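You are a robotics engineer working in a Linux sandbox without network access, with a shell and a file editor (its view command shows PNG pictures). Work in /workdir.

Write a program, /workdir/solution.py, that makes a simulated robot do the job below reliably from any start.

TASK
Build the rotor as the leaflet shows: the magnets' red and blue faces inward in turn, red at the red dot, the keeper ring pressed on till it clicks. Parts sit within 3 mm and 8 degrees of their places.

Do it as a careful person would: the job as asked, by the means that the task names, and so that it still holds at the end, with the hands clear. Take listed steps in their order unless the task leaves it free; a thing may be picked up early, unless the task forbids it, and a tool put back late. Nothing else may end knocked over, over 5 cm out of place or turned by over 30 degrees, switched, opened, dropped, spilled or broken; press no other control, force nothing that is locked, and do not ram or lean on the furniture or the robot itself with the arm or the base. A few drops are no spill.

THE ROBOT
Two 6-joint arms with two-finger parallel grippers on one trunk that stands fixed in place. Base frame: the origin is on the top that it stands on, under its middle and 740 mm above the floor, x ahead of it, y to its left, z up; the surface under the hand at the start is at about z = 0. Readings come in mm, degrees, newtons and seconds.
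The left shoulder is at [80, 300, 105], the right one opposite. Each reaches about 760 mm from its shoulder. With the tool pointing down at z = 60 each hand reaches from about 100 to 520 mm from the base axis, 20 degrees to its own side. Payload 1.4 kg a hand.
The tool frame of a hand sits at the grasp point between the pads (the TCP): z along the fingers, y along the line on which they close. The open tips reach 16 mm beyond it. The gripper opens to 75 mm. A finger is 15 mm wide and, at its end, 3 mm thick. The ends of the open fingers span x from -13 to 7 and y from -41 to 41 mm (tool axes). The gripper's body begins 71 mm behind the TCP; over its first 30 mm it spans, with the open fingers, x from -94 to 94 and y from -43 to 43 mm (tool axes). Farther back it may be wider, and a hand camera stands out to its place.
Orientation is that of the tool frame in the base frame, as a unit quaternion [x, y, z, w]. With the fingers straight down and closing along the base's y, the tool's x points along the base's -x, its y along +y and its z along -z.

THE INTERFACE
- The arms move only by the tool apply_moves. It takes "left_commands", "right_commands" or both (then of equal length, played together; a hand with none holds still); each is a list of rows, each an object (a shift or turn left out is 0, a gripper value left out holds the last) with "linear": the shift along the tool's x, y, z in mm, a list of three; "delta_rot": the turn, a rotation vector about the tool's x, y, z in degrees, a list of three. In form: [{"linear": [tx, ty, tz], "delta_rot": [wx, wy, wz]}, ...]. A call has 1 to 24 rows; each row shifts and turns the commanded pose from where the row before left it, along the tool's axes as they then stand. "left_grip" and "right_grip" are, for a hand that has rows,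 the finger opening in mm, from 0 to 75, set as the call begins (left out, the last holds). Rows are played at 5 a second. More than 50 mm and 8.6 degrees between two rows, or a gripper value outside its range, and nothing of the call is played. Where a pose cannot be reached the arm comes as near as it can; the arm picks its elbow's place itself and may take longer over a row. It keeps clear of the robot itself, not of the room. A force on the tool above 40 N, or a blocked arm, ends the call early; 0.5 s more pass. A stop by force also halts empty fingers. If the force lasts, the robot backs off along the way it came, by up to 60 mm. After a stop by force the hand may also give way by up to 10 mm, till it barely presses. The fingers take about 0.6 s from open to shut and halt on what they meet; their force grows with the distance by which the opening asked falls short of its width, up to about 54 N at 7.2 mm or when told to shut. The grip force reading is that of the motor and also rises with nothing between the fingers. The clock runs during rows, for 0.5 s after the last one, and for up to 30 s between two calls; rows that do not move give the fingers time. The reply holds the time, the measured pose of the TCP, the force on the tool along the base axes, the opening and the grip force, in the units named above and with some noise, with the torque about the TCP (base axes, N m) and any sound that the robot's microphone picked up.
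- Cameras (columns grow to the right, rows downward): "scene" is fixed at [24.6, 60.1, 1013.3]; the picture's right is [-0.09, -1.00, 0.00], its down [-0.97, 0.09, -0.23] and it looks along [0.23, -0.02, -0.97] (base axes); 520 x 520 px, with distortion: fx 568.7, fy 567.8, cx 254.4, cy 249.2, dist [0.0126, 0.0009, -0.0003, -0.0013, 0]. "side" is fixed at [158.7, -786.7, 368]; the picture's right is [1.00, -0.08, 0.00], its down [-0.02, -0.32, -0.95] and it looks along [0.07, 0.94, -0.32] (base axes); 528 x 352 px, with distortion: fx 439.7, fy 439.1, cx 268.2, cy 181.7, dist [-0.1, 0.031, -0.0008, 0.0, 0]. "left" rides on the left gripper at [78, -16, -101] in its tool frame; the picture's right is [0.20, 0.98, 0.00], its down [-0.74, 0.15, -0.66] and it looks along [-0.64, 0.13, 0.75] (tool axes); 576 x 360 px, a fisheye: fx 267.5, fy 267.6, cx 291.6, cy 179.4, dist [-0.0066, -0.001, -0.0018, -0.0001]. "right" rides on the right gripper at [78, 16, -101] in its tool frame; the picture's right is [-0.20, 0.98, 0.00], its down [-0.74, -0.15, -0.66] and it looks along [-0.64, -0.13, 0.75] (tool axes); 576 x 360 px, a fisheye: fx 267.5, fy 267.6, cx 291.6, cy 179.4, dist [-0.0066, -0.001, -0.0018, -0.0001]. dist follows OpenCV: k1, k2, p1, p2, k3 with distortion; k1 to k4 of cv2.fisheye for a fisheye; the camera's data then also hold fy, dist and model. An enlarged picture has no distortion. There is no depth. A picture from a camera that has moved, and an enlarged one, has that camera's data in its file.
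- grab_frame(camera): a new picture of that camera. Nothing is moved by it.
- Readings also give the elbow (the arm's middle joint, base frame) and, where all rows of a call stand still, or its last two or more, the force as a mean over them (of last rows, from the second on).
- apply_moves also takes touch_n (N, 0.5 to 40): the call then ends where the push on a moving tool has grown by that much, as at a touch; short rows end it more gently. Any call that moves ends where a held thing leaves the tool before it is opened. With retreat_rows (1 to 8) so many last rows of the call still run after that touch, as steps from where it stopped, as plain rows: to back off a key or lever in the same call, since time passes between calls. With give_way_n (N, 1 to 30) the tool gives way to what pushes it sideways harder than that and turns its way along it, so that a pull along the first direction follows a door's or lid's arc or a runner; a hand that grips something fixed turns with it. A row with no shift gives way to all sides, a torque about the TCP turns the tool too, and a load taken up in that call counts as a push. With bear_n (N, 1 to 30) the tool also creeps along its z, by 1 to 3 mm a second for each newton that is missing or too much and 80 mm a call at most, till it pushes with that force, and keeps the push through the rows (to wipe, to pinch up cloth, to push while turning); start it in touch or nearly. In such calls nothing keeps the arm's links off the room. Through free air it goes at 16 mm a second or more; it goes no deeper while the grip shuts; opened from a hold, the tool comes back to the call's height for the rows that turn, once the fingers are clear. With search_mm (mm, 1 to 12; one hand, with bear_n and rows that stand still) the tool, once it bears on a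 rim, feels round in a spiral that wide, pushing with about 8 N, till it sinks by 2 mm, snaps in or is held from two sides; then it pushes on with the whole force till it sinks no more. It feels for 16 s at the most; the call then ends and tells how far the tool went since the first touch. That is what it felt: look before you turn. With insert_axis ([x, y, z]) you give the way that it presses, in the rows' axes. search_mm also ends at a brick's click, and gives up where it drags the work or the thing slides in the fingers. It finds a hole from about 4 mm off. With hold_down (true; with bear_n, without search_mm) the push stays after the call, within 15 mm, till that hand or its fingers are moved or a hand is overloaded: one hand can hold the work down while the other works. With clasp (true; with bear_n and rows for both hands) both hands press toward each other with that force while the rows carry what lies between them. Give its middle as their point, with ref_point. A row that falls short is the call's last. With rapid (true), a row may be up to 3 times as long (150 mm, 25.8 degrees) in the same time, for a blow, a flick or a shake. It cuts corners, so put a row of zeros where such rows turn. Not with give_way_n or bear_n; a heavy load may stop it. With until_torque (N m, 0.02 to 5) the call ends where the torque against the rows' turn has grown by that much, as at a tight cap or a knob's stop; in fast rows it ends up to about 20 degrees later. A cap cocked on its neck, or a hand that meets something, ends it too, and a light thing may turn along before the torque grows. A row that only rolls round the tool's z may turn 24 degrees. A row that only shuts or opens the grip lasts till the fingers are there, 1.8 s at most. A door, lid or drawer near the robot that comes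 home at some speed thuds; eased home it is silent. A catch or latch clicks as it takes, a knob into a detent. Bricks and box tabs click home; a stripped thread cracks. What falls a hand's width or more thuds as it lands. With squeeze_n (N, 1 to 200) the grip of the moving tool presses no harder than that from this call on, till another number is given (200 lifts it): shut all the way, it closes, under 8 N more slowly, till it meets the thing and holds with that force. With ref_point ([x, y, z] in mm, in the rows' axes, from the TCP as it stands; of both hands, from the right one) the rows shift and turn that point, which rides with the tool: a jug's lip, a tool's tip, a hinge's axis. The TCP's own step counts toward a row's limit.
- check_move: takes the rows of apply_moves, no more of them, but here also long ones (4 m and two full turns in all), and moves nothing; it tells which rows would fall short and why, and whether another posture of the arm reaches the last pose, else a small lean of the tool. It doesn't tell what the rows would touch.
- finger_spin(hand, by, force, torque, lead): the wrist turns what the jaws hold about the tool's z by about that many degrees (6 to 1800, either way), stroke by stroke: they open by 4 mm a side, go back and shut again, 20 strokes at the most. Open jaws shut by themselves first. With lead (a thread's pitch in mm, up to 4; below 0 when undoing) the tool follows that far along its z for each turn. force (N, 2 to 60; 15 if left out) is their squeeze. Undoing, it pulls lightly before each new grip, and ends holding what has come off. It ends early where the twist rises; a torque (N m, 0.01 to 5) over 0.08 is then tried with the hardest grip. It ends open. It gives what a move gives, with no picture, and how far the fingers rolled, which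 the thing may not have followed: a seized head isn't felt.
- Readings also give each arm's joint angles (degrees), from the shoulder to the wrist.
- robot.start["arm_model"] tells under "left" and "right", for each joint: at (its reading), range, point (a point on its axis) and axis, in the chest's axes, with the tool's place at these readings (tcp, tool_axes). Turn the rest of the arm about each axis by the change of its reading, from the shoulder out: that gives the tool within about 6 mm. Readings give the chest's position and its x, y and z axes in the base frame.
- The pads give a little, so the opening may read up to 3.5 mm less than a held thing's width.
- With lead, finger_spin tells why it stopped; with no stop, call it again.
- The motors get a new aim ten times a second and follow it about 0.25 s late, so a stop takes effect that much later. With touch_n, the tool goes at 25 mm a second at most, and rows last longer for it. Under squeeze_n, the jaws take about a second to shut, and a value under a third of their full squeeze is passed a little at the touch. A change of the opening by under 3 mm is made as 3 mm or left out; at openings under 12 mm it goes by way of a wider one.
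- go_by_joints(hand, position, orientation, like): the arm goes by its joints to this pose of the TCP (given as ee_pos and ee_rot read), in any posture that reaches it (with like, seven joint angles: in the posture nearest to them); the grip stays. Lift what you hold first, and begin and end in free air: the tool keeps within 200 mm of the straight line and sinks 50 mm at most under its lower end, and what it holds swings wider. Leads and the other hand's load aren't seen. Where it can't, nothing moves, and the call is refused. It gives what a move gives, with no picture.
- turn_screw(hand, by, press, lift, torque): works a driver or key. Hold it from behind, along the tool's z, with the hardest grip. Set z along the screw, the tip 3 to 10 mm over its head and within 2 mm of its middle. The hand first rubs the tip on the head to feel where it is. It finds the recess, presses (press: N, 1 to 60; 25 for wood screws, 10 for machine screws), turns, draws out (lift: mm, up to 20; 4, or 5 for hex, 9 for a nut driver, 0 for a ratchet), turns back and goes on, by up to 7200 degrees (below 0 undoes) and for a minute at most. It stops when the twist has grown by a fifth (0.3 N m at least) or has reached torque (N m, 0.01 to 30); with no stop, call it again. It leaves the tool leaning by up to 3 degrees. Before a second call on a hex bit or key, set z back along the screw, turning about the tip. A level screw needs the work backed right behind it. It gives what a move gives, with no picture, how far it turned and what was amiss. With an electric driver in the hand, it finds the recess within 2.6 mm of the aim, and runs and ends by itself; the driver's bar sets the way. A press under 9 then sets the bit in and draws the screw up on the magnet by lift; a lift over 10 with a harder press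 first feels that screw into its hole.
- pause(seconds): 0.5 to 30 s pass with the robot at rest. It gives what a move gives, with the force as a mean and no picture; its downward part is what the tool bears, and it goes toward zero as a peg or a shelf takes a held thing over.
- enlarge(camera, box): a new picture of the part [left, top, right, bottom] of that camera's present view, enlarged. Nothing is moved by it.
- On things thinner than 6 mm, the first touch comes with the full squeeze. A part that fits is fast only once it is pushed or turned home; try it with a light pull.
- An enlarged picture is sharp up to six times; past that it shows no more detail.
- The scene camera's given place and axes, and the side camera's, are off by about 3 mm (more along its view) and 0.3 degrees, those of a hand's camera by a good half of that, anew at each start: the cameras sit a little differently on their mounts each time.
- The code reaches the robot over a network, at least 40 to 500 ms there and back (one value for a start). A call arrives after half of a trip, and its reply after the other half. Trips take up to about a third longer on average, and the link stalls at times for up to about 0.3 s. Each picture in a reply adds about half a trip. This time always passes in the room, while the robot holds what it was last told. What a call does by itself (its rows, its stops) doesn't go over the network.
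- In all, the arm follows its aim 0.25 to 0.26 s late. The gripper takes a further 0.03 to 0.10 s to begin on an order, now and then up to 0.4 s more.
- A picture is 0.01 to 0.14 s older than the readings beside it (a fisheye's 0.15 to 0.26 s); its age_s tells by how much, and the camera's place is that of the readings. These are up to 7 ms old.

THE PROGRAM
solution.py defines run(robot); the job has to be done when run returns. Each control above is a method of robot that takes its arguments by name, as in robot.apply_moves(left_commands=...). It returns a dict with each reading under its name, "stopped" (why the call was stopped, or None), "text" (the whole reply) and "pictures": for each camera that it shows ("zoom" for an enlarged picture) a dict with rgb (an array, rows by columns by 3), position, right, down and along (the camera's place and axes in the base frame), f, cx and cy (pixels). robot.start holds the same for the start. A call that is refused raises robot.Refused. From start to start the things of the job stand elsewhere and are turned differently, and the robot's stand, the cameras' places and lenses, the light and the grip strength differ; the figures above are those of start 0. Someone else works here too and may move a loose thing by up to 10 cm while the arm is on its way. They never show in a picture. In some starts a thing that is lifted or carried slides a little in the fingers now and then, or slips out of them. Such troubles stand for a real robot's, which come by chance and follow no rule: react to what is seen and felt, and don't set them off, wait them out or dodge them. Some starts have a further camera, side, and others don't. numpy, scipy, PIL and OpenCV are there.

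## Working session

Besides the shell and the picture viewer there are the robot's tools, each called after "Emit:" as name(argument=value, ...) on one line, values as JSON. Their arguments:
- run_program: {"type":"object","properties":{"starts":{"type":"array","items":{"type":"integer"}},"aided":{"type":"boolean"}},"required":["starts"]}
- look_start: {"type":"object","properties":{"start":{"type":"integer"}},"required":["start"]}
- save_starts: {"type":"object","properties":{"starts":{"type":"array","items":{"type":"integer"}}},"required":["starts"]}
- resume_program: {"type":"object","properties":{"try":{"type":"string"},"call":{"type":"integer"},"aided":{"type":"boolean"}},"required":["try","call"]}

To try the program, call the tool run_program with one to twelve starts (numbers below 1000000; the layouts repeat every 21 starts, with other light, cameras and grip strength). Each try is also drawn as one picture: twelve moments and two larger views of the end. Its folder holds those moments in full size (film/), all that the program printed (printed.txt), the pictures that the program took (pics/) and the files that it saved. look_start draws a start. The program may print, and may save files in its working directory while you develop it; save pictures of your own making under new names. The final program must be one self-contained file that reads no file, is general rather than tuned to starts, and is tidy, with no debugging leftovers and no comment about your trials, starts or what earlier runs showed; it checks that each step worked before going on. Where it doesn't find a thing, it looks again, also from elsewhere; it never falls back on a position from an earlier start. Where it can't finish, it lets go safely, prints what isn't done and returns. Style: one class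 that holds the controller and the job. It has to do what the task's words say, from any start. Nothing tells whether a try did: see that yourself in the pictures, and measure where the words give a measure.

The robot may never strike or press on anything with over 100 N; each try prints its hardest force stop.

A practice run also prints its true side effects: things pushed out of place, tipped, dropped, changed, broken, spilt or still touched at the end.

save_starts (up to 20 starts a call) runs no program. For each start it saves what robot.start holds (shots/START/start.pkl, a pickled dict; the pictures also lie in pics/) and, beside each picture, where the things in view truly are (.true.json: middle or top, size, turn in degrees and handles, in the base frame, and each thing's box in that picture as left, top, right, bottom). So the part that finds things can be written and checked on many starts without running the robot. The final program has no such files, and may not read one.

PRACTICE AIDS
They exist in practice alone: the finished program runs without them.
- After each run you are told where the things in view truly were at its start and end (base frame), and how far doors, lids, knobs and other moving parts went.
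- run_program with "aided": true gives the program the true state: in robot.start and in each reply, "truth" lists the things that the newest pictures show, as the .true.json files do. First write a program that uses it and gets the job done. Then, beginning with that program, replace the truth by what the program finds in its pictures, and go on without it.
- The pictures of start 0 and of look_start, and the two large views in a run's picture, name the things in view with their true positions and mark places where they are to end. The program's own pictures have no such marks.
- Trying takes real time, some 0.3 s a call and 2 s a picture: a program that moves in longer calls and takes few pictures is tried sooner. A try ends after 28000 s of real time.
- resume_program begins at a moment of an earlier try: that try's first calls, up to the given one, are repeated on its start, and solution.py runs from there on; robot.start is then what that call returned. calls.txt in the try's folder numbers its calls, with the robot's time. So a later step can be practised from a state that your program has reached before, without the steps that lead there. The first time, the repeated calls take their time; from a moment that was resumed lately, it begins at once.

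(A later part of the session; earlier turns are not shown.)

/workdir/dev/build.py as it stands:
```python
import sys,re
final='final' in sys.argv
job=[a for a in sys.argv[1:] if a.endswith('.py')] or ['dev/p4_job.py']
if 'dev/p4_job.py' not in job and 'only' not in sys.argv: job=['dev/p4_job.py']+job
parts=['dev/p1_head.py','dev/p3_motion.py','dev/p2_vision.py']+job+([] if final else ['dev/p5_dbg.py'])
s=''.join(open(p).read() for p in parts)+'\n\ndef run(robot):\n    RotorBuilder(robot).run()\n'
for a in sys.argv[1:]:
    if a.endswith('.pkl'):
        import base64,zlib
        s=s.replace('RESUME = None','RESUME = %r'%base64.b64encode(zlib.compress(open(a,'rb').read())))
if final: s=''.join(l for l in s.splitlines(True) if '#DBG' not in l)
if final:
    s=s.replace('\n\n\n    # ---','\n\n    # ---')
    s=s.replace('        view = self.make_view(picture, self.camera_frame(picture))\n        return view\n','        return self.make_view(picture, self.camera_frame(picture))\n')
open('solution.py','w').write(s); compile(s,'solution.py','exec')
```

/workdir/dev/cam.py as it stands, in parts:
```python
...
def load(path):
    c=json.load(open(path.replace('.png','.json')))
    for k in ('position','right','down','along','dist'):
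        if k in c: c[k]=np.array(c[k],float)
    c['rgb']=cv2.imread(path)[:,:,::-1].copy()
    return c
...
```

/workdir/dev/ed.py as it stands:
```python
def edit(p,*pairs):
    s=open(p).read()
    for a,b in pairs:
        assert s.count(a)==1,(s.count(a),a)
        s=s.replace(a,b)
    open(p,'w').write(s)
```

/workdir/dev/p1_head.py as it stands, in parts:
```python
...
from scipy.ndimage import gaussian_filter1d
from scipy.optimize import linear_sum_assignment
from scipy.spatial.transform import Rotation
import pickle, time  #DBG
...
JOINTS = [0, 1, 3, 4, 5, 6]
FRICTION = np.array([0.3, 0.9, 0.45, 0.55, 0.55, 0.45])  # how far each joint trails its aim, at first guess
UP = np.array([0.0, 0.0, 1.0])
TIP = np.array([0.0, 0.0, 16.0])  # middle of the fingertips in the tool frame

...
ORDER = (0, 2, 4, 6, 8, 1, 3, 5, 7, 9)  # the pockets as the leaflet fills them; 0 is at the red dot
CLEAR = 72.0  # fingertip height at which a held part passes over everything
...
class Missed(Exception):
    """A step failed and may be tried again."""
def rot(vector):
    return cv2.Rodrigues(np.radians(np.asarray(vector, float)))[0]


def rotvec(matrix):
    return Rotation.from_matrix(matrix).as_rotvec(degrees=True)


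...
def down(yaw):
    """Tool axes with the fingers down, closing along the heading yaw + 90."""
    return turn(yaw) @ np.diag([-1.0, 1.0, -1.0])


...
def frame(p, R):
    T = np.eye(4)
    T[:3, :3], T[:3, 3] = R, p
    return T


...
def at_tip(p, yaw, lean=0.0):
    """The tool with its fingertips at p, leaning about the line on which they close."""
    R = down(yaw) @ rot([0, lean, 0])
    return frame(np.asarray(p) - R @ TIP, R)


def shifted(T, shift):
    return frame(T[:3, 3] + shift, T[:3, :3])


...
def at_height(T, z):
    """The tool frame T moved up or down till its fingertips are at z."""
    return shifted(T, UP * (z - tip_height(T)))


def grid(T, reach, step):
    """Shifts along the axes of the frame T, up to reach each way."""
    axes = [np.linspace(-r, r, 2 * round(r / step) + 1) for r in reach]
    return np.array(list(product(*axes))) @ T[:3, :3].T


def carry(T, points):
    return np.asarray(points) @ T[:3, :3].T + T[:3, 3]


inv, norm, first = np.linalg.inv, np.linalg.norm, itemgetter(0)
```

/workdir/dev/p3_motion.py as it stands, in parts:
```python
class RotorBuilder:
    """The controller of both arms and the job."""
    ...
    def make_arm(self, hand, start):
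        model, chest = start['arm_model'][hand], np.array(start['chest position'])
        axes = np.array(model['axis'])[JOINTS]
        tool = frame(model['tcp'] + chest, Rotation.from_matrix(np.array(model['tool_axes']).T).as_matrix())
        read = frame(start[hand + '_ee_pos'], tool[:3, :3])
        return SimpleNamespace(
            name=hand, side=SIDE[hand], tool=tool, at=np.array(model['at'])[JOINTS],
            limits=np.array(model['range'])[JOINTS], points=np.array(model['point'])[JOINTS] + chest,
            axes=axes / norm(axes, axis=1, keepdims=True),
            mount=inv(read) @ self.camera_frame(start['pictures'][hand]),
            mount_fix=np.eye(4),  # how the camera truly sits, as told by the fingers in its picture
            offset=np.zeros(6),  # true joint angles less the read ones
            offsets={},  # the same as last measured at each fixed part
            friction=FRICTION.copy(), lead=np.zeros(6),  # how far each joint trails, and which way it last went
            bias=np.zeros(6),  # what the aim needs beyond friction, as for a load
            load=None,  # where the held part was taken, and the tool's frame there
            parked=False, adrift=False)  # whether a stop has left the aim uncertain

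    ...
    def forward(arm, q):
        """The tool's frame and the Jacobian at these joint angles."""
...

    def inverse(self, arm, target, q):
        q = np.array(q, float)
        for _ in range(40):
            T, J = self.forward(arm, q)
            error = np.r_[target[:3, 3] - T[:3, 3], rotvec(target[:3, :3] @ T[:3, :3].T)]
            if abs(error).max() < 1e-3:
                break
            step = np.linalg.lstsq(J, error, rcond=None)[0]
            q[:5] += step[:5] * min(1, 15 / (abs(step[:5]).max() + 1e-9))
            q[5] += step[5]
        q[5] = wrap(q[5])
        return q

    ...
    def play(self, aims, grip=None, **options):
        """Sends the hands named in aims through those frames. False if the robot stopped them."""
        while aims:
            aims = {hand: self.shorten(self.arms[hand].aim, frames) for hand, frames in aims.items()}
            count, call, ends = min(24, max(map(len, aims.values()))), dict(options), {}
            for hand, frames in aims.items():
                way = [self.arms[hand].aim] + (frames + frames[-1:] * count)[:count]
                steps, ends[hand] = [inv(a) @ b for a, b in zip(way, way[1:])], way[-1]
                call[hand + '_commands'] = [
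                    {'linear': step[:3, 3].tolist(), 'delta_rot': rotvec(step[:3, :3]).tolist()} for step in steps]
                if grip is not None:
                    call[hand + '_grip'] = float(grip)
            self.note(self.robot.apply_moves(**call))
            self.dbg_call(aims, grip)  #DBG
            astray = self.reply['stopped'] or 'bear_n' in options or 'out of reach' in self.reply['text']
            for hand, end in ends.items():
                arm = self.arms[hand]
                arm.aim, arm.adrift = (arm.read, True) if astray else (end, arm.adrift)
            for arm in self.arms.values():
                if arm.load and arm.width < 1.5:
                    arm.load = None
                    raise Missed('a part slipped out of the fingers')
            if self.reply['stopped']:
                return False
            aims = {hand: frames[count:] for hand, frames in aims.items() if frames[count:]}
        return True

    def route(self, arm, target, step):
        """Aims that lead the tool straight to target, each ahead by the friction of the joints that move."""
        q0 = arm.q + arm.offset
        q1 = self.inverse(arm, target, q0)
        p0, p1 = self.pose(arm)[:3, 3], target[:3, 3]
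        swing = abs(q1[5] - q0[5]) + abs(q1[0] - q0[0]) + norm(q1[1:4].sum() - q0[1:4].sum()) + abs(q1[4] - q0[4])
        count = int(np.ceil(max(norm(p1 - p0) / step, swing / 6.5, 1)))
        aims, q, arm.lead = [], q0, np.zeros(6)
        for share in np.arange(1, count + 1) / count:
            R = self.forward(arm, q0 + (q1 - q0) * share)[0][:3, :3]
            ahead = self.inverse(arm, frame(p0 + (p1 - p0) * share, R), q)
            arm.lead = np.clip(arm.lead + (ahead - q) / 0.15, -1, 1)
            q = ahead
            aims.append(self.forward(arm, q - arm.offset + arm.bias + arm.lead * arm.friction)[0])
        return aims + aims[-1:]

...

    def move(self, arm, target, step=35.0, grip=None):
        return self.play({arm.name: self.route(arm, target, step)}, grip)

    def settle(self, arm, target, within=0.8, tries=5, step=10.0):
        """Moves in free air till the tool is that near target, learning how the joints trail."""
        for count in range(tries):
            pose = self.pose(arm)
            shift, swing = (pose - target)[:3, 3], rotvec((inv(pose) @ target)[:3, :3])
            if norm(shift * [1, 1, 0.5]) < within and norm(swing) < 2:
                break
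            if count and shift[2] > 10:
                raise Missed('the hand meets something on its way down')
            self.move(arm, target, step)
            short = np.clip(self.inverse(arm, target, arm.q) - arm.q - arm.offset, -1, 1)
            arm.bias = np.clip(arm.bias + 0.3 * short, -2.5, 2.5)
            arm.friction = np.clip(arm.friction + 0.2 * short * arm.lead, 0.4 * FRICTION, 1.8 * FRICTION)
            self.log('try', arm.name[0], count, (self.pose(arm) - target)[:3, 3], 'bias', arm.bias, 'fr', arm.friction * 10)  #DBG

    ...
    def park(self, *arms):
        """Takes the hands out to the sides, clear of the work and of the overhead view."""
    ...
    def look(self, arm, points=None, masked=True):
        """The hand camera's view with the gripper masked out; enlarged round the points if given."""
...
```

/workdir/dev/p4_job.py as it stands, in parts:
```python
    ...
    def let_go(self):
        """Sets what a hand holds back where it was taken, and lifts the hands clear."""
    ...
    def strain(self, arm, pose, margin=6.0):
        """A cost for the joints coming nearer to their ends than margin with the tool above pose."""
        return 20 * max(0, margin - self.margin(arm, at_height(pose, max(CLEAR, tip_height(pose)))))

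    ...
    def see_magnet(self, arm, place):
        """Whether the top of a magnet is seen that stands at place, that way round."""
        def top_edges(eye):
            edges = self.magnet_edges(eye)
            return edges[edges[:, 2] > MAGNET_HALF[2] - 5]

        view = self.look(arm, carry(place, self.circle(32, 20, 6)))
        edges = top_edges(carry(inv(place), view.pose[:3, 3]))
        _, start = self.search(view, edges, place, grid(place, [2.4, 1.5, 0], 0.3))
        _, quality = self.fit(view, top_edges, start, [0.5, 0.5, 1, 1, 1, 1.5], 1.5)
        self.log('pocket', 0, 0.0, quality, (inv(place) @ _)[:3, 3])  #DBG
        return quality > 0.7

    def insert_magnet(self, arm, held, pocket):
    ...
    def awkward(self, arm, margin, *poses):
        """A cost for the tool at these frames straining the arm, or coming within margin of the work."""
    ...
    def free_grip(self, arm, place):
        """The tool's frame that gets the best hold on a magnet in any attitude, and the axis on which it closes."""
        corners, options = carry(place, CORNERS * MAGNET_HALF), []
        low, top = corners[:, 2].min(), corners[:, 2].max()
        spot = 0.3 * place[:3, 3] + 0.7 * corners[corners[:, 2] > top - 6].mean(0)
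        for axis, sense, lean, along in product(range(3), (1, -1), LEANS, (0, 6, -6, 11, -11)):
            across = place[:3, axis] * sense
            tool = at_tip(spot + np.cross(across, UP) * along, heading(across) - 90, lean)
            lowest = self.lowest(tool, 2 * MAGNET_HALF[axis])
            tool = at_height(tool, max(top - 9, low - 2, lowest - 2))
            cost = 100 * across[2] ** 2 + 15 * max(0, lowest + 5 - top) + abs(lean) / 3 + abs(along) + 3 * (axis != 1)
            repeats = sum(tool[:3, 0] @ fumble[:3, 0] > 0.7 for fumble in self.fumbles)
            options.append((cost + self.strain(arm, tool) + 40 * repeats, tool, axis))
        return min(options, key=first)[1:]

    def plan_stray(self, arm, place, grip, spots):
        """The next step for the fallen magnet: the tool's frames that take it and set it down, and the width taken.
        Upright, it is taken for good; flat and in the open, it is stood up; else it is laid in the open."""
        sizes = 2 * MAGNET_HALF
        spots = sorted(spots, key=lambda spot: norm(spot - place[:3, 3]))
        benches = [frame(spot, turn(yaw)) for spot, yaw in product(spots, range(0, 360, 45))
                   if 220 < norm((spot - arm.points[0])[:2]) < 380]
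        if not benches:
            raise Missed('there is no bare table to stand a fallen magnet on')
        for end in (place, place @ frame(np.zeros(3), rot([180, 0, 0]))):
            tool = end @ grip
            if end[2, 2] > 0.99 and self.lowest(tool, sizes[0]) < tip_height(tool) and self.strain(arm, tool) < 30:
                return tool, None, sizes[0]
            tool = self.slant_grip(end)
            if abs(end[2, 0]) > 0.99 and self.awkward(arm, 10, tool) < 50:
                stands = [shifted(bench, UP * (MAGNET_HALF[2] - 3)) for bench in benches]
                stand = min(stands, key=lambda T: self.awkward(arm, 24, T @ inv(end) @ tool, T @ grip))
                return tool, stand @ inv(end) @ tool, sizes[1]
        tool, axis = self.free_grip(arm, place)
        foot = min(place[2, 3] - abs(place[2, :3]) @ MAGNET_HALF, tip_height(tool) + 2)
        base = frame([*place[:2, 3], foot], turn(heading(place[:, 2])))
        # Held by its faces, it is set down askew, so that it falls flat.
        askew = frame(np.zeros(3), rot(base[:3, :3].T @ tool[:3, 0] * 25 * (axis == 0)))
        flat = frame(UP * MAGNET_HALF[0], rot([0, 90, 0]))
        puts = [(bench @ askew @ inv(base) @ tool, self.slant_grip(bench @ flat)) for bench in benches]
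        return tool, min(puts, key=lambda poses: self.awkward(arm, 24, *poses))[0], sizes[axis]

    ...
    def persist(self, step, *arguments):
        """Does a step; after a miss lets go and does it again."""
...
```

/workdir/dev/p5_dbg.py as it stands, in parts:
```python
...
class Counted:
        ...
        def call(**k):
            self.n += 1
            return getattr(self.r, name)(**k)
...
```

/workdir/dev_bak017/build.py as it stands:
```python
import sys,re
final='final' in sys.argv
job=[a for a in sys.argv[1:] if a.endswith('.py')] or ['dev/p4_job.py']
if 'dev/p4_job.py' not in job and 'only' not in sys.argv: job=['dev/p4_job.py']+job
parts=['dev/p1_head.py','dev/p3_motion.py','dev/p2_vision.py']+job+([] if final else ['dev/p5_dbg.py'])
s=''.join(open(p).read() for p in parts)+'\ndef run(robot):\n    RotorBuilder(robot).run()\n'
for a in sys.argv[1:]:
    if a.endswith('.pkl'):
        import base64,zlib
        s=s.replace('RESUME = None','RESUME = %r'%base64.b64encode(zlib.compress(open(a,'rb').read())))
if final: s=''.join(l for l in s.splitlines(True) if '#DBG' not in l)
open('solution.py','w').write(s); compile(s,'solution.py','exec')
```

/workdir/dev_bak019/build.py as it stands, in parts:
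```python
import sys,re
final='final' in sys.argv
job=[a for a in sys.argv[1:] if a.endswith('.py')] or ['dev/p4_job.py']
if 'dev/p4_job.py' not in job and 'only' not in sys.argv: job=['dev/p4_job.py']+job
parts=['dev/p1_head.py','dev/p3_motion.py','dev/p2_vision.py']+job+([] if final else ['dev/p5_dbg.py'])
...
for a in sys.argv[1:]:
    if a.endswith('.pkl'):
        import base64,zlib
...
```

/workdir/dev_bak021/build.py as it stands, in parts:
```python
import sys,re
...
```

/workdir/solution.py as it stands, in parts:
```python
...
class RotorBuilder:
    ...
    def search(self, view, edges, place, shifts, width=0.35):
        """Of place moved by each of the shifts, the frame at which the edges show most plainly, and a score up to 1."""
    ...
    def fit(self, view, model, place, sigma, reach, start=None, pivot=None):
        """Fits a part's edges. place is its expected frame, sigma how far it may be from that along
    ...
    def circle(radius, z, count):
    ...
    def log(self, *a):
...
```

```bash
cd /workdir && cp -r dev dev_bak049 && cd dev && python3 - <<'E'
from ed import edit
edit('p1_head.py',
("from scipy.optimize import linear_sum_assignment\n","from scipy.optimize import linear_sum_assignment, lsq_linear\n"),
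("UP = np.array([0.0, 0.0, 1.0])\n","SHOULDER_BACK = -44.0  # tipped further back than this, the arm may meet the trunk\nUP = np.array([0.0, 0.0, 1.0])\n"))
edit('p3_motion.py',
("""        axes = np.array(model['axis'])[JOINTS]
""","""        axes, limits = np.array(model['axis'])[JOINTS], np.array(model['range'], float)[JOINTS]
        limits[1, 0] = max(limits[1, 0], SHOULDER_BACK)
"""),
("limits=np.array(model['range'])[JOINTS], points","limits=limits, points"),
("""    def inverse(self, arm, target, q):
        q = np.array(q, float)
        for _ in range(40):
            T, J = self.forward(arm, q)
            error = np.r_[target[:3, 3] - T[:3, 3], rotvec(target[:3, :3] @ T[:3, :3].T)]
            if abs(error).max() < 1e-3:
                break
            step = np.linalg.lstsq(J, error, rcond=None)[0]
""","""    def inverse(self, arm, target, q, bounded=False):
        \"\"\"The joint angles near q that put the tool at target; bounded, as nearly as the joints' ends allow.\"\"\"
        q, ends = np.array(q, float), (arm.limits + [1.5, -1.5]).T + arm.offset - arm.bias
        for _ in range(40):
            T, J = self.forward(arm, q)
            error = np.r_[target[:3, 3] - T[:3, 3], rotvec(target[:3, :3] @ T[:3, :3].T)]
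            step = lsq_linear(J, error, ends - q, 'bvls').x if bounded else np.linalg.lstsq(J, error, rcond=None)[0]
            if abs(step).max() < 1e-4:
                break
"""),
("ahead = self.inverse(arm, frame(p0 + (p1 - p0) * share, R), q)","ahead = self.inverse(arm, frame(p0 + (p1 - p0) * share, R), q, bounded=True)"),
("""        for count in range(tries):
            pose = self.pose(arm)
""","""        target = self.forward(arm, self.inverse(arm, target, arm.q, bounded=True))[0]
        for count in range(tries):
            pose = self.pose(arm)
"""))
edit('p4_job.py',
("""        \"\"\"Whether the top of a magnet is seen that stands at place, that way round.\"\"\"
""","""        \"\"\"Whether the top of a magnet is seen that stands at place, that way round, rather than proud of it.\"\"\"
"""),
("""        view = self.look(arm, carry(place, self.circle(32, 20, 6)))
        edges = top_edges(carry(inv(place), view.pose[:3, 3]))
        _, start = self.search(view, edges, place, grid(place, [2.4, 1.5, 0], 0.3))
        _, quality = self.fit(view, top_edges, start, [0.5, 0.5, 1, 1, 1, 1.5], 1.5)
        self.log('pocket', 0, 0.0, quality, (inv(place) @ _)[:3, 3])  #DBG
        return quality > 0.7
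""","""        def quality(guess):
            edges = top_edges(carry(inv(guess), view.pose[:3, 3]))
            start = self.search(view, edges, guess, grid(guess, [2.4, 1.5, 0], 0.3))[1]
            return self.fit(view, top_edges, start, [0.5, 0.5, 1, 1, 1, 1.5], 1.5)[1]

        view = self.look(arm, carry(place, self.circle(32, 20, 6)))
        self.log('pocket', *[quality(shifted(place, UP * z)) for z in (0, 4, 6, 8)])  #DBG
        return quality(place) > max(0.75, quality(shifted(place, UP * 7)) - 0.02)
"""))
E
cd .. && python3 dev/build.py dev/x10.py && cat > dev/t_lim2.py <<'E'
import sys,pickle,time
sys.path.insert(0,'/workdir')
import numpy as np, solution as S
from solution import *
np.set_printoptions(suppress=True,precision=1,linewidth=200)
b=RotorBuilder.__new__(RotorBuilder)
b.__dict__.update(pickle.load(open('runs/049_start46/state_missed_51.pkl','rb')))
arm=b.arms['right']
for t in (0,-4,-8,-10,-12,-16,-20,-30):
    R=rot([t,0,0])@down(90.6)
    T=frame(np.array([374,-20,69])-R@TIP,R)
    t0=time.time(); q=b.inverse(arm,T,arm.q,True); dt=time.time()-t0
    P=b.forward(arm,q)[0]
    print(t,q-arm.offset,(P-T)[:3,3],rotvec(P[:3,:3]@R.T),dt)
t0=time.time(); r=b.route(arm,at_tip([374,-20,72],90),35); print(len(r),time.time()-t0)
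E
python3 dev/t_lim2.py
```

```text
0 [ 48.2  37.6  57.3  81.6  90.3 -43.1] [-0. -0. -0.] [-0. -0. -0.] 0.0029757022857666016
-4 [ 49.3  41.6  51.1  86.5  93.1 -41.9] [-0. -0. -0.] [ 0.2 -0.2  0. ] 0.002162456512451172
-8 [ 50.4  42.   51.1  86.5  95.9 -41. ] [-0.3 -0.3 -0.4] [ 2.  -2.1  0.5] 0.002144336700439453
-10 [ 51.   42.2  51.1  86.5  97.3 -40.6] [-0.4 -0.5 -0.6] [ 2.9 -3.   0.9] 0.002362489700317383
-12 [ 51.5  42.4  51.1  86.5  98.7 -40.3] [-0.5 -0.7 -0.7] [ 3.9 -3.9  1.3] 0.0023572444915771484
-16 [ 52.6  42.8  51.2  86.5 101.5 -39.7] [-0.7 -1.  -1.1] [ 5.7 -5.7  2.3] 0.0025963783264160156
-20 [ 53.7  43.3  51.4  86.5 104.2 -39.2] [-0.8 -1.4 -1.4] [ 7.6 -7.3  3.5] 0.0026350021362304688
-30 [ 56.2  44.5  52.1  86.5 110.9 -38.6] [-1.1 -2.4 -2.2] [ 12.2 -10.6   7.7] 0.0030939579010009766
14 0.014281988143920898
```

Emit:
run_program(starts=[46,42,43,44,47,52], aided=true)

```text
start 46: the program ran to its end; ended at 1145 s after 703 calls; force stops 0; side effects: none; picture: runs/050_start46/film.png
truly, at the start (base frame, mm): steel rotor ring middle [405.0, 173.0, 15.0], turned 76.0 degrees; rotor magnet middle [235.0, 285.0, 20.0], turned -90.0 degrees; rotor magnet middle [235.0, 245.0, 20.0], turned -90.0 degrees; rotor magnet middle [235.0, 205.0, 20.0], turned 90.0 degrees; rotor magnet middle [235.0, 165.0, 20.0], turned -90.0 degrees; rotor magnet middle [235.0, 125.0, 20.0], turned 90.0 degrees; rotor magnet middle [235.0, -165.0, 20.0], turned 90.0 degrees; rotor magnet middle [235.0, -205.0, 20.0], turned 90.0 degrees; rotor magnet middle [235.0, -245.0, 20.0], turned -90.0 degrees; rotor magnet middle [235.0, -285.0, 20.0], turned 90.0 degrees; rotor magnet middle [235.0, -325.0, 20.0], turned -90.0 degrees; keeper ring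 middle [383.0, -213.0, 6.0], turned 154.0 degrees; leaflet middle [627.0, -52.0, 133.0], turned -82.0 degrees
truly, at the end (base frame, mm): 
Fitted.

start 42: the program ran to its end; ended at 1215 s after 683 calls; force stops 0; side effects: none; picture: runs/050_start42/film.png
truly, at the start (base frame, mm): steel rotor ring middle [379.0, 299.0, 15.0], turned 144.0 degrees; rotor magnet middle [235.0, 335.0, 20.0], turned -90.0 degrees; rotor magnet middle [235.0, 295.0, 20.0], turned -90.0 degrees; rotor magnet middle [235.0, 255.0, 20.0], turned 90.0 degrees; rotor magnet middle [235.0, 215.0, 20.0], turned -90.0 degrees; rotor magnet middle [235.0, 175.0, 20.0], turned 90.0 degrees; rotor magnet middle [235.0, -115.0, 20.0], turned 90.0 degrees; rotor magnet middle [235.0, -155.0, 20.0], turned 90.0 degrees; rotor magnet middle [235.0, -195.0, 20.0], turned -90.0 degrees; rotor magnet middle [235.0, -235.0, 20.0], turned 90.0 degrees; rotor magnet middle [235.0, -275.0, 20.0], turned -90.0 degrees; keeper ring middle [363.0, -204.0, 6.0], turned 174.0 degrees; leaflet middle [576.0, -59.0, 133.0], turned -98.0 degrees
truly, at the end (base frame, mm): 
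Fitted.

start 43: the program ran to its end; ended at 953 s after 637 calls; force stops 0; side effects: none; picture: runs/050_start43/film.png
truly, at the start (base frame, mm): steel rotor ring middle [383.0, 314.0, 15.0], turned -47.0 degrees; rotor magnet middle [235.0, 385.0, 20.0], turned -90.0 degrees; rotor magnet middle [235.0, 345.0, 20.0], turned -90.0 degrees; rotor magnet middle [235.0, 305.0, 20.0], turned 90.0 degrees; rotor magnet middle [235.0, 265.0, 20.0], turned -90.0 degrees; rotor magnet middle [235.0, 225.0, 20.0], turned 90.0 degrees; rotor magnet middle [235.0, -65.0, 20.0], turned 90.0 degrees; rotor magnet middle [235.0, -105.0, 20.0], turned 90.0 degrees; rotor magnet middle [235.0, -145.0, 20.0], turned -90.0 degrees; rotor magnet middle [235.0, -185.0, 20.0], turned 90.0 degrees; rotor magnet middle [235.0, -225.0, 20.0], turned -90.0 degrees; keeper ring middle [368.0, -128.0, 6.0], turned 34.0 degrees; leaflet middle [586.0, -23.0, 133.0], turned -84.0 degrees
truly, at the end (base frame, mm): 
Fitted.

start 44: the program ran to its end; ended at 797 s after 530 calls; force stops 0; side effects: none; picture: runs/050_start44/film.png
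truly, at the start (base frame, mm): steel rotor ring middle [396.0, 283.0, 15.0], turned 35.0 degrees; rotor magnet middle [235.0, 335.0, 20.0], turned -90.0 degrees; rotor magnet middle [235.0, 295.0, 20.0], turned -90.0 degrees; rotor magnet middle [235.0, 255.0, 20.0], turned 90.0 degrees; rotor magnet middle [235.0, 215.0, 20.0], turned -90.0 degrees; rotor magnet middle [235.0, 175.0, 20.0], turned 90.0 degrees; rotor magnet middle [235.0, -115.0, 20.0], turned 90.0 degrees; rotor magnet middle [235.0, -155.0, 20.0], turned 90.0 degrees; rotor magnet middle [235.0, -195.0, 20.0], turned -90.0 degrees; rotor magnet middle [235.0, -235.0, 20.0], turned 90.0 degrees; rotor magnet middle [235.0, -275.0, 20.0], turned -90.0 degrees; keeper ring middle [381.0, -209.0, 6.0], turned -125.0 degrees; leaflet middle [611.0, 14.0, 133.0], turned -92.0 degrees
truly, at the end (base frame, mm): steel rotor ring middle [320.0, 30.0, 25.0], turned -7.0 degrees; rotor magnet middle [235.0, 335.0, 20.0], turned -90.0 degrees; rotor magnet middle [235.0, 295.0, 20.0], turned -90.0 degrees; rotor magnet middle [334.0, 75.0, 25.0], turned -18.0 degrees; rotor magnet middle [235.0, 215.0, 20.0], turned -90.0 degrees; rotor magnet middle [282.0, 58.0, 25.0], turned 54.0 degrees; rotor magnet middle [282.0, 2.0, 25.0], turned 126.0 degrees; rotor magnet middle [235.0, -155.0, 20.0], turned 90.0 degrees; rotor magnet middle [235.0, -195.0, 20.0], turned -90.0 degrees; rotor magnet middle [367.0, 30.0, 25.0], turned -90.0 degrees; rotor magnet middle [335.0, -15.0, 25.0], turned -162.0 degrees; keeper ring middle [381.0, -209.0, 6.0], turned -125.0 degrees
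Fitted.

start 47: the program ran to its end; ended at 579 s after 400 calls; force stops 0; side effects: none; picture: runs/050_start47/film.png
truly, at the start (base frame, mm): steel rotor ring middle [391.0, 259.0, 15.0], turned -54.0 degrees; rotor magnet middle [235.0, 335.0, 20.0], turned -90.0 degrees; rotor magnet middle [235.0, 295.0, 20.0], turned -90.0 degrees; rotor magnet middle [235.0, 255.0, 20.0], turned 90.0 degrees; rotor magnet middle [235.0, 215.0, 20.0], turned -90.0 degrees; rotor magnet middle [235.0, 175.0, 20.0], turned 90.0 degrees; rotor magnet middle [235.0, -115.0, 20.0], turned 90.0 degrees; rotor magnet middle [235.0, -155.0, 20.0], turned 90.0 degrees; rotor magnet middle [235.0, -195.0, 20.0], turned -90.0 degrees; rotor magnet middle [235.0, -235.0, 20.0], turned 90.0 degrees; rotor magnet middle [235.0, -275.0, 20.0], turned -90.0 degrees; keeper ring middle [345.0, -175.0, 6.0], turned -110.0 degrees; leaflet middle [617.0, -69.0, 133.0], turned -94.0 degrees
truly, at the end (base frame, mm): steel rotor ring middle [320.0, 30.0, 25.0], turned -89.0 degrees; rotor magnet middle [235.0, 335.0, 20.0], turned -90.0 degrees; rotor magnet middle [235.0, 295.0, 20.0], turned -90.0 degrees; rotor magnet middle [335.0, 75.0, 25.0], turned -18.0 degrees; rotor magnet middle [235.0, 215.0, 20.0], turned -90.0 degrees; rotor magnet middle [180.0, 142.0, 3.0], turned 104.0 degrees; rotor magnet middle [235.0, -115.0, 20.0], turned 90.0 degrees; rotor magnet middle [235.0, -155.0, 20.0], turned 90.0 degrees; rotor magnet middle [235.0, -195.0, 20.0], turned -90.0 degrees; rotor magnet middle [368.0, 30.0, 25.0], turned -91.0 degrees; rotor magnet middle [235.0, -275.0, 20.0], turned -90.0 degrees; keeper ring middle [345.0, -175.0, 6.0],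 turned -110.0 degrees
Not done: the hand meets something on its way down {0, 2}

start 52: the program ran to its end; ended at 1073 s after 780 calls; force stops 0; side effects: none; picture: runs/050_start52/film.png
truly, at the start (base frame, mm): steel rotor ring middle [357.0, 211.0, 15.0], turned 132.0 degrees; rotor magnet middle [235.0, 335.0, 20.0], turned -90.0 degrees; rotor magnet middle [235.0, 295.0, 20.0], turned -90.0 degrees; rotor magnet middle [235.0, 255.0, 20.0], turned 90.0 degrees; rotor magnet middle [235.0, 215.0, 20.0], turned -90.0 degrees; rotor magnet middle [235.0, 175.0, 20.0], turned 90.0 degrees; rotor magnet middle [235.0, -115.0, 20.0], turned 90.0 degrees; rotor magnet middle [235.0, -155.0, 20.0], turned 90.0 degrees; rotor magnet middle [235.0, -195.0, 20.0], turned -90.0 degrees; rotor magnet middle [235.0, -235.0, 20.0], turned 90.0 degrees; rotor magnet middle [235.0, -275.0, 20.0], turned -90.0 degrees; keeper ring middle [372.0, -178.0, 6.0], turned 133.0 degrees; leaflet middle [642.0, 12.0, 133.0], turned -86.0 degrees
truly, at the end (base frame, mm): steel rotor ring middle [320.0, 30.0, 25.0], turned 107.0 degrees; rotor magnet middle [235.0, 335.0, 20.0], turned -90.0 degrees; rotor magnet middle [235.0, 295.0, 20.0], turned -90.0 degrees; rotor magnet middle [335.0, 75.0, 25.0], turned -18.0 degrees; rotor magnet middle [367.0, 30.0, 25.0], turned -90.0 degrees; rotor magnet middle [282.0, 58.0, 25.0], turned -125.0 degrees; rotor magnet middle [235.0, -115.0, 20.0], turned 90.0 degrees; rotor magnet middle [235.0, -155.0, 20.0], turned 90.0 degrees; rotor magnet middle [235.0, -195.0, 20.0], turned -90.0 degrees; rotor magnet middle [282.0, 2.0, 25.0], turned -53.0 degrees; rotor magnet middle [335.0, -15.0,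 25.0], turned 18.0 degrees; keeper ring middle [372.0, -178.0, 6.0], turned 133.0 degrees
Fitted.
```

```bash
cd /workdir && grep -h "\] pocket" runs/050*/log.txt | awk '$0 !~ / 0.[0-4][0-9] 0.[0-4][0-9] 0.[0-4][0-9] 0.[0-4][0-9]$/' | cut -d']' -f2 | sort | column -c 200; d=runs/050_start47;  grep -n "STATE\|MISSED\|DROP\|DONE\|STRAY" $d/log.txt | cut -c1-220; grep -c "out of reach" runs/050*/log.txt
```

```text
174:[   90 p21] DROP 19.80
177:[   92 p21] MISSED dropped on purpose
178:[   92 p21] STATE missed 62
242:[  125 p34] STRAY at [ 236.8 -239.4   23.8] [ 0.9 45.1 89.2] w 5.00 tool [ 236.6 -236.7   33.6] -88.41 0.00 put [ 300.3 -364.4   26. ] -134.03 25.00
302:[  176 p39] STRAY at [ 305.6 -369.3    2.5] [-100.   -0.   -0.] w 24.00 tool [ 305.6 -369.3   -1.7] -58.52 0.00 put [ 325.8 -286.1   -1.7] -90.00 0.00
359:[  222 p43] STRAY at [ 326.2 -285.8    2.5] [-100.   -0.    0.] w 24.00 tool [ 326.2 -293.8    1.4] -89.98 38.00 put [ 326.5 -285.3   20. ] 45.00 52.00
416:[  273 p47] STRAY at [ 325.3 -281.8   15. ] [ -0.   0. 100.] w 5.00 tool [ 325.3 -281.8   23.5] -44.61 7.00 put
470:[  307 p57] DONE 0
489:[  328 p59] DROP 26.66
492:[  331 p59] MISSED dropped on purpose
493:[  331 p59] STATE missed 221
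554:[  364 p70] DONE 2
566:[  374 p72] DROP 34.17
569:[  377 p72] MISSED dropped on purpose
570:[  377 p72] STATE missed 261
626:[  401 p83] STRAY at [181.7 140.3   2.5] [-100.   -0.    0.] w 24.00 tool [173.9 138.3   1.4] -165.45 38.00 put [398.5 254.7  20. ] 45.00 52.00
631:[  410 p83] MISSED the hand meets something on its way down
632:[  410 p83] STATE missed 286
688:[  438 p94] STRAY at [181.9 139.9   2.5] [-100.   -0.    0.] w 24.00 tool [174.1 137.9   1.4] -165.52 38.00 put [398.5 254.7  20. ] 45.00 52.00
693:[  448 p94] MISSED the hand meets something on its way down
694:[  448 p94] STATE missed 312
752:[  478 p105] STRAY at [181.7 139.8   2.5] [-100.   -0.    0.] w 24.00 tool [174.  137.7   1.4] -165.44 38.00 put [398.5 254.7  20. ] 45.00 52.00
757:[  488 p105] MISSED the hand meets something on its way down
758:[  488 p105] STATE missed 340
815:[  517 p116] STRAY at [181.3 140.3   2.5] [-100.   -0.    0.] w 24.00 tool [173.6 138.3   1.4] -165.37 38.00 put [398.5 254.7  20. ] 45.00 52.00
820:[  526 p116] MISSED the hand meets something on its way down
821:[  526 p116] STATE missed 367
878:[  556 p127] STRAY at [181.8 139.8   2.5] [-100.   -0.    0.] w 24.00 tool [174.1 137.8   1.4] -165.40 38.00 put [398.5 254.7  20. ] 45.00 52.00
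884:[  566 p127] MISSED the hand meets something on its way down
885:[  566 p127] STATE missed 395
runs/050_start42/log.txt:0
runs/050_start43/log.txt:0
runs/050_start44/log.txt:0
runs/050_start46/log.txt:0
runs/050_start47/log.txt:5
runs/050_start52/log.txt:2bash: column: command not found
```

```bash
cd /workdir && grep -h "\] pocket" runs/050*/log.txt | awk '$0 !~ / 0.[0-4][0-9] 0.[0-4][0-9] 0.[0-4][0-9] 0.[0-4][0-9]$/' | sed 's/.*pocket//' | sort | paste - - - - -; d=runs/050_start47;  sed -n 626,636p $d/log.txt | cut -c1-320; grep -B3 -A6 "out of reach" runs/050_start52/log.txt | cut -c1-300 | head -30; grep -n "STATE\|MISSED\|DROP\|DONE\|STRAY" runs/050_start52/log.txt | grep -v STATE| cut -c1-200
```

```text
 0.50 0.50 0.32 0.21	 0.71 0.56 0.50 0.44	 0.74 0.59 0.59 0.47	 0.79 0.50 0.50 0.41	 0.85 0.76 0.62 0.62
 0.91 0.82 0.74 0.59	 0.91 0.82 0.76 0.65	 0.91 0.85 0.68 0.62	 0.91 0.85 0.68 0.62	 0.91 0.85 0.71 0.65
 0.91 0.85 0.74 0.59	 0.91 0.85 0.74 0.65	 0.91 0.85 0.74 0.65	 0.91 0.88 0.71 0.53	 0.91 0.88 0.71 0.59
 0.94 0.76 0.62 0.56	 0.94 0.85 0.62 0.59	 0.94 0.85 0.65 0.56	 0.94 0.85 0.71 0.65	 0.94 0.85 0.71 0.68
 0.94 0.85 0.74 0.65	 0.94 0.85 0.76 0.65	 0.94 0.88 0.68 0.59	 0.94 0.88 0.71 0.65	 0.94 0.88 0.74 0.71
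 0.94 0.91 0.71 0.68	 0.97 0.76 0.59 0.53	 0.97 0.76 0.62 0.59	 0.97 0.76 0.68 0.47	 0.97 0.82 0.71 0.56
 0.97 0.88 0.62 0.59	 0.97 0.91 0.65 0.62	 0.97 0.94 0.59 0.56	 0.97 0.97 0.65 0.65	 0.97 0.97 0.68 0.62
 1.00 0.74 0.68 0.62	 1.00 0.76 0.71 0.59	 1.00 0.85 0.68 0.56	 1.00 0.85 0.74 0.62	 1.00 0.94 0.76 0.65
[  401 p83] STRAY at [181.7 140.3   2.5] [-100.   -0.    0.] w 24.00 tool [173.9 138.3   1.4] -165.45 38.00 put [398.5 254.7  20. ] 45.00 52.00
[  408 p83]   mv l 26 tip [173.4 138.4  75.9] tilt [ 10.4 -34.7] yaw -159.5 w 35.00 F [-0.1, -1.9, -0.2] 
[  409 p83]   mv l 2 tip [173.6 137.9  75.7] tilt [  9.2 -36.6] yaw -165.3 w 35.00 F [-1.4, -1.5, -0.6] 
[  410 p83]   mv l 7 tip [173.5 139.7  69.1] tilt [  9.5 -36.6] yaw -165.3 w 35.00 F [0.9, 1.7, 0.2]  !!left hand out of reach, approached as far as the arm can: row 1 (row 1: the arm would meet the robot's body; short by 6.0 mm and 0.0 degrees)
[  410 p83] try l 0 [-0.4  1.4 48.7] bias [-0.   0.3  0.1 -0.3  0.1  0.1] fr [2.1 8.6 7.5 8.3 3.9 3.1]
[  410 p83] MISSED the hand meets something on its way down
[  410 p83] STATE missed 286
[  412 p83]   mv l 4 tip [173.7 139.1  68.6] tilt [  9.3 -36.7] yaw -165.4 w 46.90 F [-0.2, -0.4, -0.2] 
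[  413 p83]   mv l 2 tip [173.3 136.8  75.7] tilt [  8.7 -36.5] yaw -164.9 w 46.90 F [0.7, 1.0, -1.5] 
[  418 p83]   mv l 20 tip [237.5 172.6  55.6] tilt [0.7 0.5] yaw -89.8 w 29.90 F [-0.7, 0.3, -0.7] 
[  418 p84] fit [ 0.   0.1  1.3 -0.3  0.3  0.3] q 1.00 n 117
[  211 p70]    TRUTH stray rotor m [205.0, 254.0, 6.0] yaw 69.00 tilt 100 [0.0, 12.0]
[  211 p70] STRAY at [212.8 252.8   6.8] [100.    0.1  -0.2] w 24.00 tool [212.8 252.8   3.6] -20.04 14.00 put [325.8 288.5  -0.7] -90.00 14.00
[  217 p70]   mv l 2 tip [220.9 252.5  73.7] tilt [-0.9 -1. ] yaw -76.3 w 74.90 F [0.7, 1.0, -2.1] 
[  219 p70]   mv l 12 tip [214.1 253.2  73.7] tilt [-4.1 -9.1] yaw -39.2 w 34.80 F [0.3, -2.1, -0.1]  !!left hand out of reach, approached as far as the arm can: row 8 (row 8: the arm would meet the robot's body; short by 1.0 mm and 3.0 degrees)
[  220 p70]   mv l 7 tip [214.6 253.1  73.7] tilt [-4.  -9.2] yaw -39.2 w 34.80 F [0.2, -0.1, 1.3]  !!left hand out of reach, approached as far as the arm can: row 1 (row 1: the arm would meet the robot's body; short by 8.0 mm and 3.0 degrees)
[  220 p70] try l 0 [ 2.8  0.1 51.3] bias [-0.2 -0.2 -0.1 -0.3 -0.   0.1] fr [3.4 6.2 7.9 4.6 5.6 4.4]
[  220 p70] MISSED the hand meets something on its way down
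[  220 p70] STATE missed 191
[  222 p70]   mv l 4 tip [214.4 253.   73.7] tilt [-4.1 -9.1] yaw -39.1 w 46.80 F [0.7, -0.5, 0.4] 
[  228 p70]   mv l 23 tip [243.8 255.1  60.1] tilt [ 0.2 -0.7] yaw 90.4 w 29.90 F [2.1, -0.4, 0.4] 
[  228 p71] fit [-1.7  3.8  1.9  0.8  0.5  0.5] q 0.90 n 204
131:[   80 p21] DROP 17.71
134:[   83 p21] MISSED dropped on purpose
323:[  155 p53] DONE 0
340:[  171 p55] DROP 28.84
343:[  174 p55] MISSED dropped on purpose
421:[  211 p70] STRAY at [212.8 252.8   6.8] [100.    0.1  -0.2] w 24.00 tool [212.8 252.8   3.6] -20.04 14.00 put [325.8 288.5  -0.7] -90.00 14.00
426:[  220 p70] MISSED the hand meets something on its way down
492:[  254 p83] STRAY at [212.6 253.2   5.9] [100.  -0.   0.] w 30.00 tool [208.7 242.9   2.6] -110.68 7.00 put [261.5 440.2  -0.8] 45.00 7.00
511:[  274 p85] MISSED the fingers did not close on the part
579:[  311 p98] STRAY at [199.3 261.8   3.2] [100.   0.  -0.] w 30.00 tool [199.3 261.8   0.6] 73.48 21.00 put [361.8 324.5  -0. ] -0.00 21.00
644:[  365 p103] STRAY at [355.  319.1   2.5] [100.   0.  -0.] w 24.00 tool [355.  311.1   1.4] -90.10 38.00 put [398.6 289.3  20. ] 45.00 52.00
652:[  378 p104] MISSED the fingers did not close on the part
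705:[  408 p114] STRAY at [325.6 237.3   2.5] [100.   0.  -0.] w 24.00 tool [326.1 245.3   1.4] 86.18 38.00 put [398.6 289.3  20. ] 45.00 52.00
756:[  458 p118] STRAY at [393.9 304.1  15. ] [ -0.  -0. 100.] w 5.00 tool [393.9 304.1  23.5] -45.46 0.00 put
831:[  496 p130] DONE 2
846:[  508 p132] DROP 33.52
849:[  511 p132] MISSED dropped on purpose
916:[  539 p145] STRAY at [264.9 168.9   8.4] [-84.4   0.6  53.7] w 24.00 tool [262.1 168.8   9.6] 2.14 0.00 put [361.8 183.3  11.5] -89.78 0.00
981:[  590 p150] STRAY at [357.8 190.6   2.5] [-100.   -0.   -0.] w 24.00 tool [357.8 198.6   1.4] 90.16 38.00 put [326.9 180.5  20. ] -0.00 52.00
1030:[  642 p154] STRAY at [330.8 185.2  15. ] [  0.   0. 100.] w 5.00 tool [330.8 185.2  23.5] -91.50 0.00 put
1099:[  676 p166] DONE 4
1121:[  700 p170] DROP late [-3.3 -3.6  9. ]
1124:[  703 p170] MISSED dropped on purpose
1188:[  734 p183] STRAY at [304.9  14.3  28.7] [-100.    0.    0.] w 24.00 tool [304.9  14.3  24.3] 6.76 0.00 put [ 289.8 -359.5   -1.9] 45.00 0.00
1245:[  782 p188] STRAY at [ 290.  -360.5    2.5] [-100.   -0.   -0.] w 24.00 tool [ 284.4 -366.2    1.4] -134.73 38.00 put [ 434.9 -359.5   20. ] 0.00 52.00
1306:[  835 p192] STRAY at [ 435.4 -365.2   15. ] [ -0.  -0. 100.] w 5.00 tool [ 435.4 -365.2   23.5] 91.19 0.00 put
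1362:[  867 p202] DONE 6
1382:[  884 p206] DROP late [5.5 4.1 4.9]
1385:[  887 p206] MISSED dropped on purpose
1462:[  929 p221] STRAY at [334.   -3.4  27.8] [-100.   -0.   -0.] w 30.00 tool [335.3   2.5  24.3] 78.41 0.00 put [ 330.  -363.8   -1. ] -45.00 0.00
1521:[  976 p226] STRAY at [ 326.  -360.1    2.5] [-100.   -0.    0.] w 24.00 tool [ 320.4 -365.9    1.4] -134.08 38.00 put [ 326.6 -358.7   20. ] 45.00 52.00
1588:[ 1032 p231] STRAY at [ 331.4 -355.6   15. ] [ -0.  -0. 100.] w 5.00 tool [ 331.4 -355.6   23.5] -44.44 0.00 put
1657:[ 1068 p243] DONE 8
```

```bash
cd /workdir/dev && python3 - <<'E'
from ed import edit
edit('p1_head.py',
("""inv, norm, first = ""","""def rows_along(way):
    \"\"\"The robot's rows that lead from the first of these frames through the others.\"\"\"
    steps = [inv(a) @ b for a, b in zip(way, way[1:])]
    return [{'linear': step[:3, 3].tolist(), 'delta_rot': rotvec(step[:3, :3]).tolist()} for step in steps]


inv, norm, first = """))
edit('p3_motion.py',
("""                steps, ends[hand] = [inv(a) @ b for a, b in zip(way, way[1:])], way[-1]
                call[hand + '_commands'] = [
                    {'linear': step[:3, 3].tolist(), 'delta_rot': rotvec(step[:3, :3]).tolist()} for step in steps]
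""","""                call[hand + '_commands'], ends[hand] = rows_along(way), way[-1]
"""),
("""    def move(self, arm, target""","""    def can_reach(self, arm, target):
        \"\"\"Whether the robot keeps clear of itself on the way over target and down to it.\"\"\"
        over, low = self.route(arm, at_height(target, CLEAR), 50), self.route(arm, target, 50)
        rows = rows_along([arm.aim, *over[::4], over[-1], low[-1]])
        self.log('CHECK', self.robot.check_move(**{arm.name + '_commands': rows})['text'][:300].replace('\\n', ' | '))  #DBG
        return 'would meet' not in self.robot.check_move(**{arm.name + '_commands': rows})['text']

    def move(self, arm, target"""))
edit('p4_job.py',
("""            options.append((cost + self.strain(arm, tool) + 40 * repeats, tool, axis))
        return min(options, key=first)[1:]
""","""            options.append((cost + self.strain(arm, tool) + 40 * repeats, tool, axis))
        for _, tool, axis in sorted(options, key=first)[:60]:
            if self.can_reach(arm, tool):
                return tool, axis
        raise Missed('a fallen magnet is out of reach')
"""),
("if abs(end[2, 0]) > 0.99 and self.awkward(arm, 10, tool) < 50:","if abs(end[2, 0]) > 0.99 and self.awkward(arm, 10, tool) < 50 and self.can_reach(arm, tool):"))
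E
cd .. && cat dev/x6.py; cat dev/x5.py; ls runs/050_start47/*.pkl runs/050_start52/*.pkl
```

```text
    def run(self):
        import random
        random.seed(int(self.reply['left_ee_pos'][0] * 1000 + self.reply['right_ee_pos'][1] * 77))
        try:
            if not RESUME:
                for arm in self.arms.values():
                    self.calibrate_camera(arm)
                self.persist(self.find_jig)
                for side in (1, -1):
                    self.persist(self.find_rack, side)
                for hand in ('right', 'left'):
                    self.meet_jig(self.arms[hand])
                self.persist(self.mount, RING)
                self.ring_on = True
                self.persist(self.plan_magnets)
            for pocket in ORDER[:4]:
                if pocket in self.filled: continue
                arm, grip, rack, slot, _ = self.plan[pocket]
                self.drops = {'magnet': [random.uniform(0.6, 1.0)] if slot in rack.magnets else []}
                self.persist(self.fit_magnet, pocket)
                self.log('DONE', pocket)
            print('Fitted.')
        except Missed as reason:
            print('Not done:', reason, self.filled)
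        self.park(*self.arms.values())

    def run(self):
        import random
        random.seed(int(self.reply['left_ee_pos'][0] * 1000 + self.reply['right_ee_pos'][1] * 77))
        self.drops = {'ring': [random.uniform(0.45, 1.0)], 'keeper': [random.uniform(0.45, 1.0)]}
        try:
            for arm in self.arms.values():
                self.calibrate_camera(arm)
            self.persist(self.find_jig)
            for side in (1, -1):
                self.persist(self.find_rack, side)
            for hand in ('right', 'left'):
                self.meet_jig(self.arms[hand])
            self.persist(self.mount, RING)
            self.ring_on = True
            self.persist(self.plan_magnets)
            self.persist(self.fit_magnet, 0)
            self.persist(self.mount, KEEPER)
            print('Mounted.')
        except Missed as reason:
            print('Not done:', reason)
        self.park(*self.arms.values())
runs/050_start47/looks.pkl
runs/050_start47/state_missed_221.pkl
runs/050_start47/state_missed_261.pkl
runs/050_start47/state_missed_286.pkl
runs/050_start47/state_missed_312.pkl
runs/050_start47/state_missed_340.pkl
runs/050_start47/state_missed_367.pkl
runs/050_start47/state_missed_395.pkl
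runs/050_start47/state_missed_62.pkl
runs/050_start52/looks.pkl
runs/050_start52/state_missed_158.pkl
runs/050_start52/state_missed_191.pkl
runs/050_start52/state_missed_226.pkl
runs/050_start52/state_missed_292.pkl
runs/050_start52/state_missed_388.pkl
runs/050_start52/state_missed_525.pkl
runs/050_start52/state_missed_61.pkl
runs/050_start52/state_missed_654.pkl
```

```bash
cd /workdir && cat > dev/x11.py <<'E'

    def run(self):
        try:
            self.let_go()
            pocket = next(p for p in ORDER if p not in self.filled)
            self.persist(self.fit_magnet, pocket)
            print('Fitted.', pocket)
        except Missed as reason:
            print('Not done:', reason, self.filled)
        self.park(*self.arms.values())
E
python3 dev/build.py dev/x11.py runs/050_start47/state_missed_261.pkl
```

```text
(no output)
```

Emit:
resume_program(try="050_start47", call=261, aided=true)

```text
start 47: the program ran to its end; ended at 551 s after 124 calls; force stops 0; side effects: none; picture: runs/051_start47/film.png
truly, at the start (base frame, mm): steel rotor ring middle [391.0, 259.0, 15.0], turned -54.0 degrees; rotor magnet middle [235.0, 335.0, 20.0], turned -90.0 degrees; rotor magnet middle [235.0, 295.0, 20.0], turned -90.0 degrees; rotor magnet middle [235.0, 255.0, 20.0], turned 90.0 degrees; rotor magnet middle [235.0, 215.0, 20.0], turned -90.0 degrees; rotor magnet middle [235.0, 175.0, 20.0], turned 90.0 degrees; rotor magnet middle [235.0, -115.0, 20.0], turned 90.0 degrees; rotor magnet middle [235.0, -155.0, 20.0], turned 90.0 degrees; rotor magnet middle [235.0, -195.0, 20.0], turned -90.0 degrees; rotor magnet middle [235.0, -235.0, 20.0], turned 90.0 degrees; rotor magnet middle [235.0, -275.0, 20.0], turned -90.0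 degrees; keeper ring middle [345.0, -175.0, 6.0], turned -110.0 degrees; leaflet middle [617.0, -69.0, 133.0], turned -94.0 degrees
truly, at the end (base frame, mm): 
Fitted. 4
```

```bash
cd /workdir && grep "CHECK\|MISSED\|STRAY\|out of reach\|pocket" runs/051_start47/log.txt | cut -c1-360; python3 dev/build.py dev/x11.py runs/050_start52/state_missed_158.pkl
```

```text
[  381 p2] pocket 0.24 0.15 0.21 0.15
[  386 p4] pocket 0.00 0.00 0.00 0.00
[  389 p6] pocket 0.00 0.00 0.00 0.00
[  401 p11] CHECK left hand would fall short: row 9 (row 9: the arm would meet the robot's body; short by 60.0 mm and 1.0 degrees; no clear posture reaches the last pose from here; it does with the tool turned by [-11.0, -3.0, -10.0] degrees about the base axes)
[  401 p11] CHECK every row is in reach
[  401 p11] STRAY at [181.8 140.1   2.5] [-100.   -0.    0.] w 24.00 tool [181.8 140.1  -1.7] -165.59 0.00 put [361.8 217.9  -1.7] 90.00 0.00
[  456 p16] CHECK every row is in reach
[  456 p16] STRAY at [363.3 222.4   2.5] [-100.   -0.   -0.] w 24.00 tool [363.3 230.4   1.4] 90.15 38.00 put [398.5 254.7  20. ] 45.00 52.00
[  512 p20] STRAY at [400.2 251.6  15. ] [ -0.   0. 100.] w 5.00 tool [400.2 251.6  23.5] -44.37 0.00 put
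[  544 p32] pocket 0.88 0.74 0.68 0.65
```

Emit:
resume_program(try="050_start52", call=158, aided=true)

```text
start 52: the program ran to its end; ended at 458 s after 228 calls; force stops 0; side effects: none; picture: runs/052_start52/film.png
truly, at the start (base frame, mm): steel rotor ring middle [357.0, 211.0, 15.0], turned 132.0 degrees; rotor magnet middle [235.0, 335.0, 20.0], turned -90.0 degrees; rotor magnet middle [235.0, 295.0, 20.0], turned -90.0 degrees; rotor magnet middle [235.0, 255.0, 20.0], turned 90.0 degrees; rotor magnet middle [235.0, 215.0, 20.0], turned -90.0 degrees; rotor magnet middle [235.0, 175.0, 20.0], turned 90.0 degrees; rotor magnet middle [235.0, -115.0, 20.0], turned 90.0 degrees; rotor magnet middle [235.0, -155.0, 20.0], turned 90.0 degrees; rotor magnet middle [235.0, -195.0, 20.0], turned -90.0 degrees; rotor magnet middle [235.0, -235.0, 20.0], turned 90.0 degrees; rotor magnet middle [235.0, -275.0, 20.0], turned -90.0 degrees; keeper ring middle [372.0, -178.0, 6.0], turned 133.0 degrees; leaflet middle [642.0, 12.0, 133.0], turned -86.0 degrees
truly, at the end (base frame, mm): steel rotor ring middle [320.0, 30.0, 25.0], turned 107.0 degrees; rotor magnet middle [235.0, 335.0, 20.0], turned -90.0 degrees; rotor magnet middle [235.0, 295.0, 20.0], turned -90.0 degrees; rotor magnet middle [334.0, 75.0, 25.0], turned -18.0 degrees; rotor magnet middle [367.0, 30.0, 25.0], turned -90.0 degrees; rotor magnet middle [235.0, 175.0, 20.0], turned 90.0 degrees; rotor magnet middle [235.0, -115.0, 20.0], turned 90.0 degrees; rotor magnet middle [235.0, -155.0, 20.0], turned 90.0 degrees; rotor magnet middle [235.0, -195.0, 20.0], turned -90.0 degrees; rotor magnet middle [235.0, -235.0, 20.0], turned 90.0 degrees; rotor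 magnet middle [235.0, -275.0, 20.0], turned -90.0 degrees; keeper ring middle [372.0, -178.0, 6.0], turned 133.0 degrees
Fitted. 2
```

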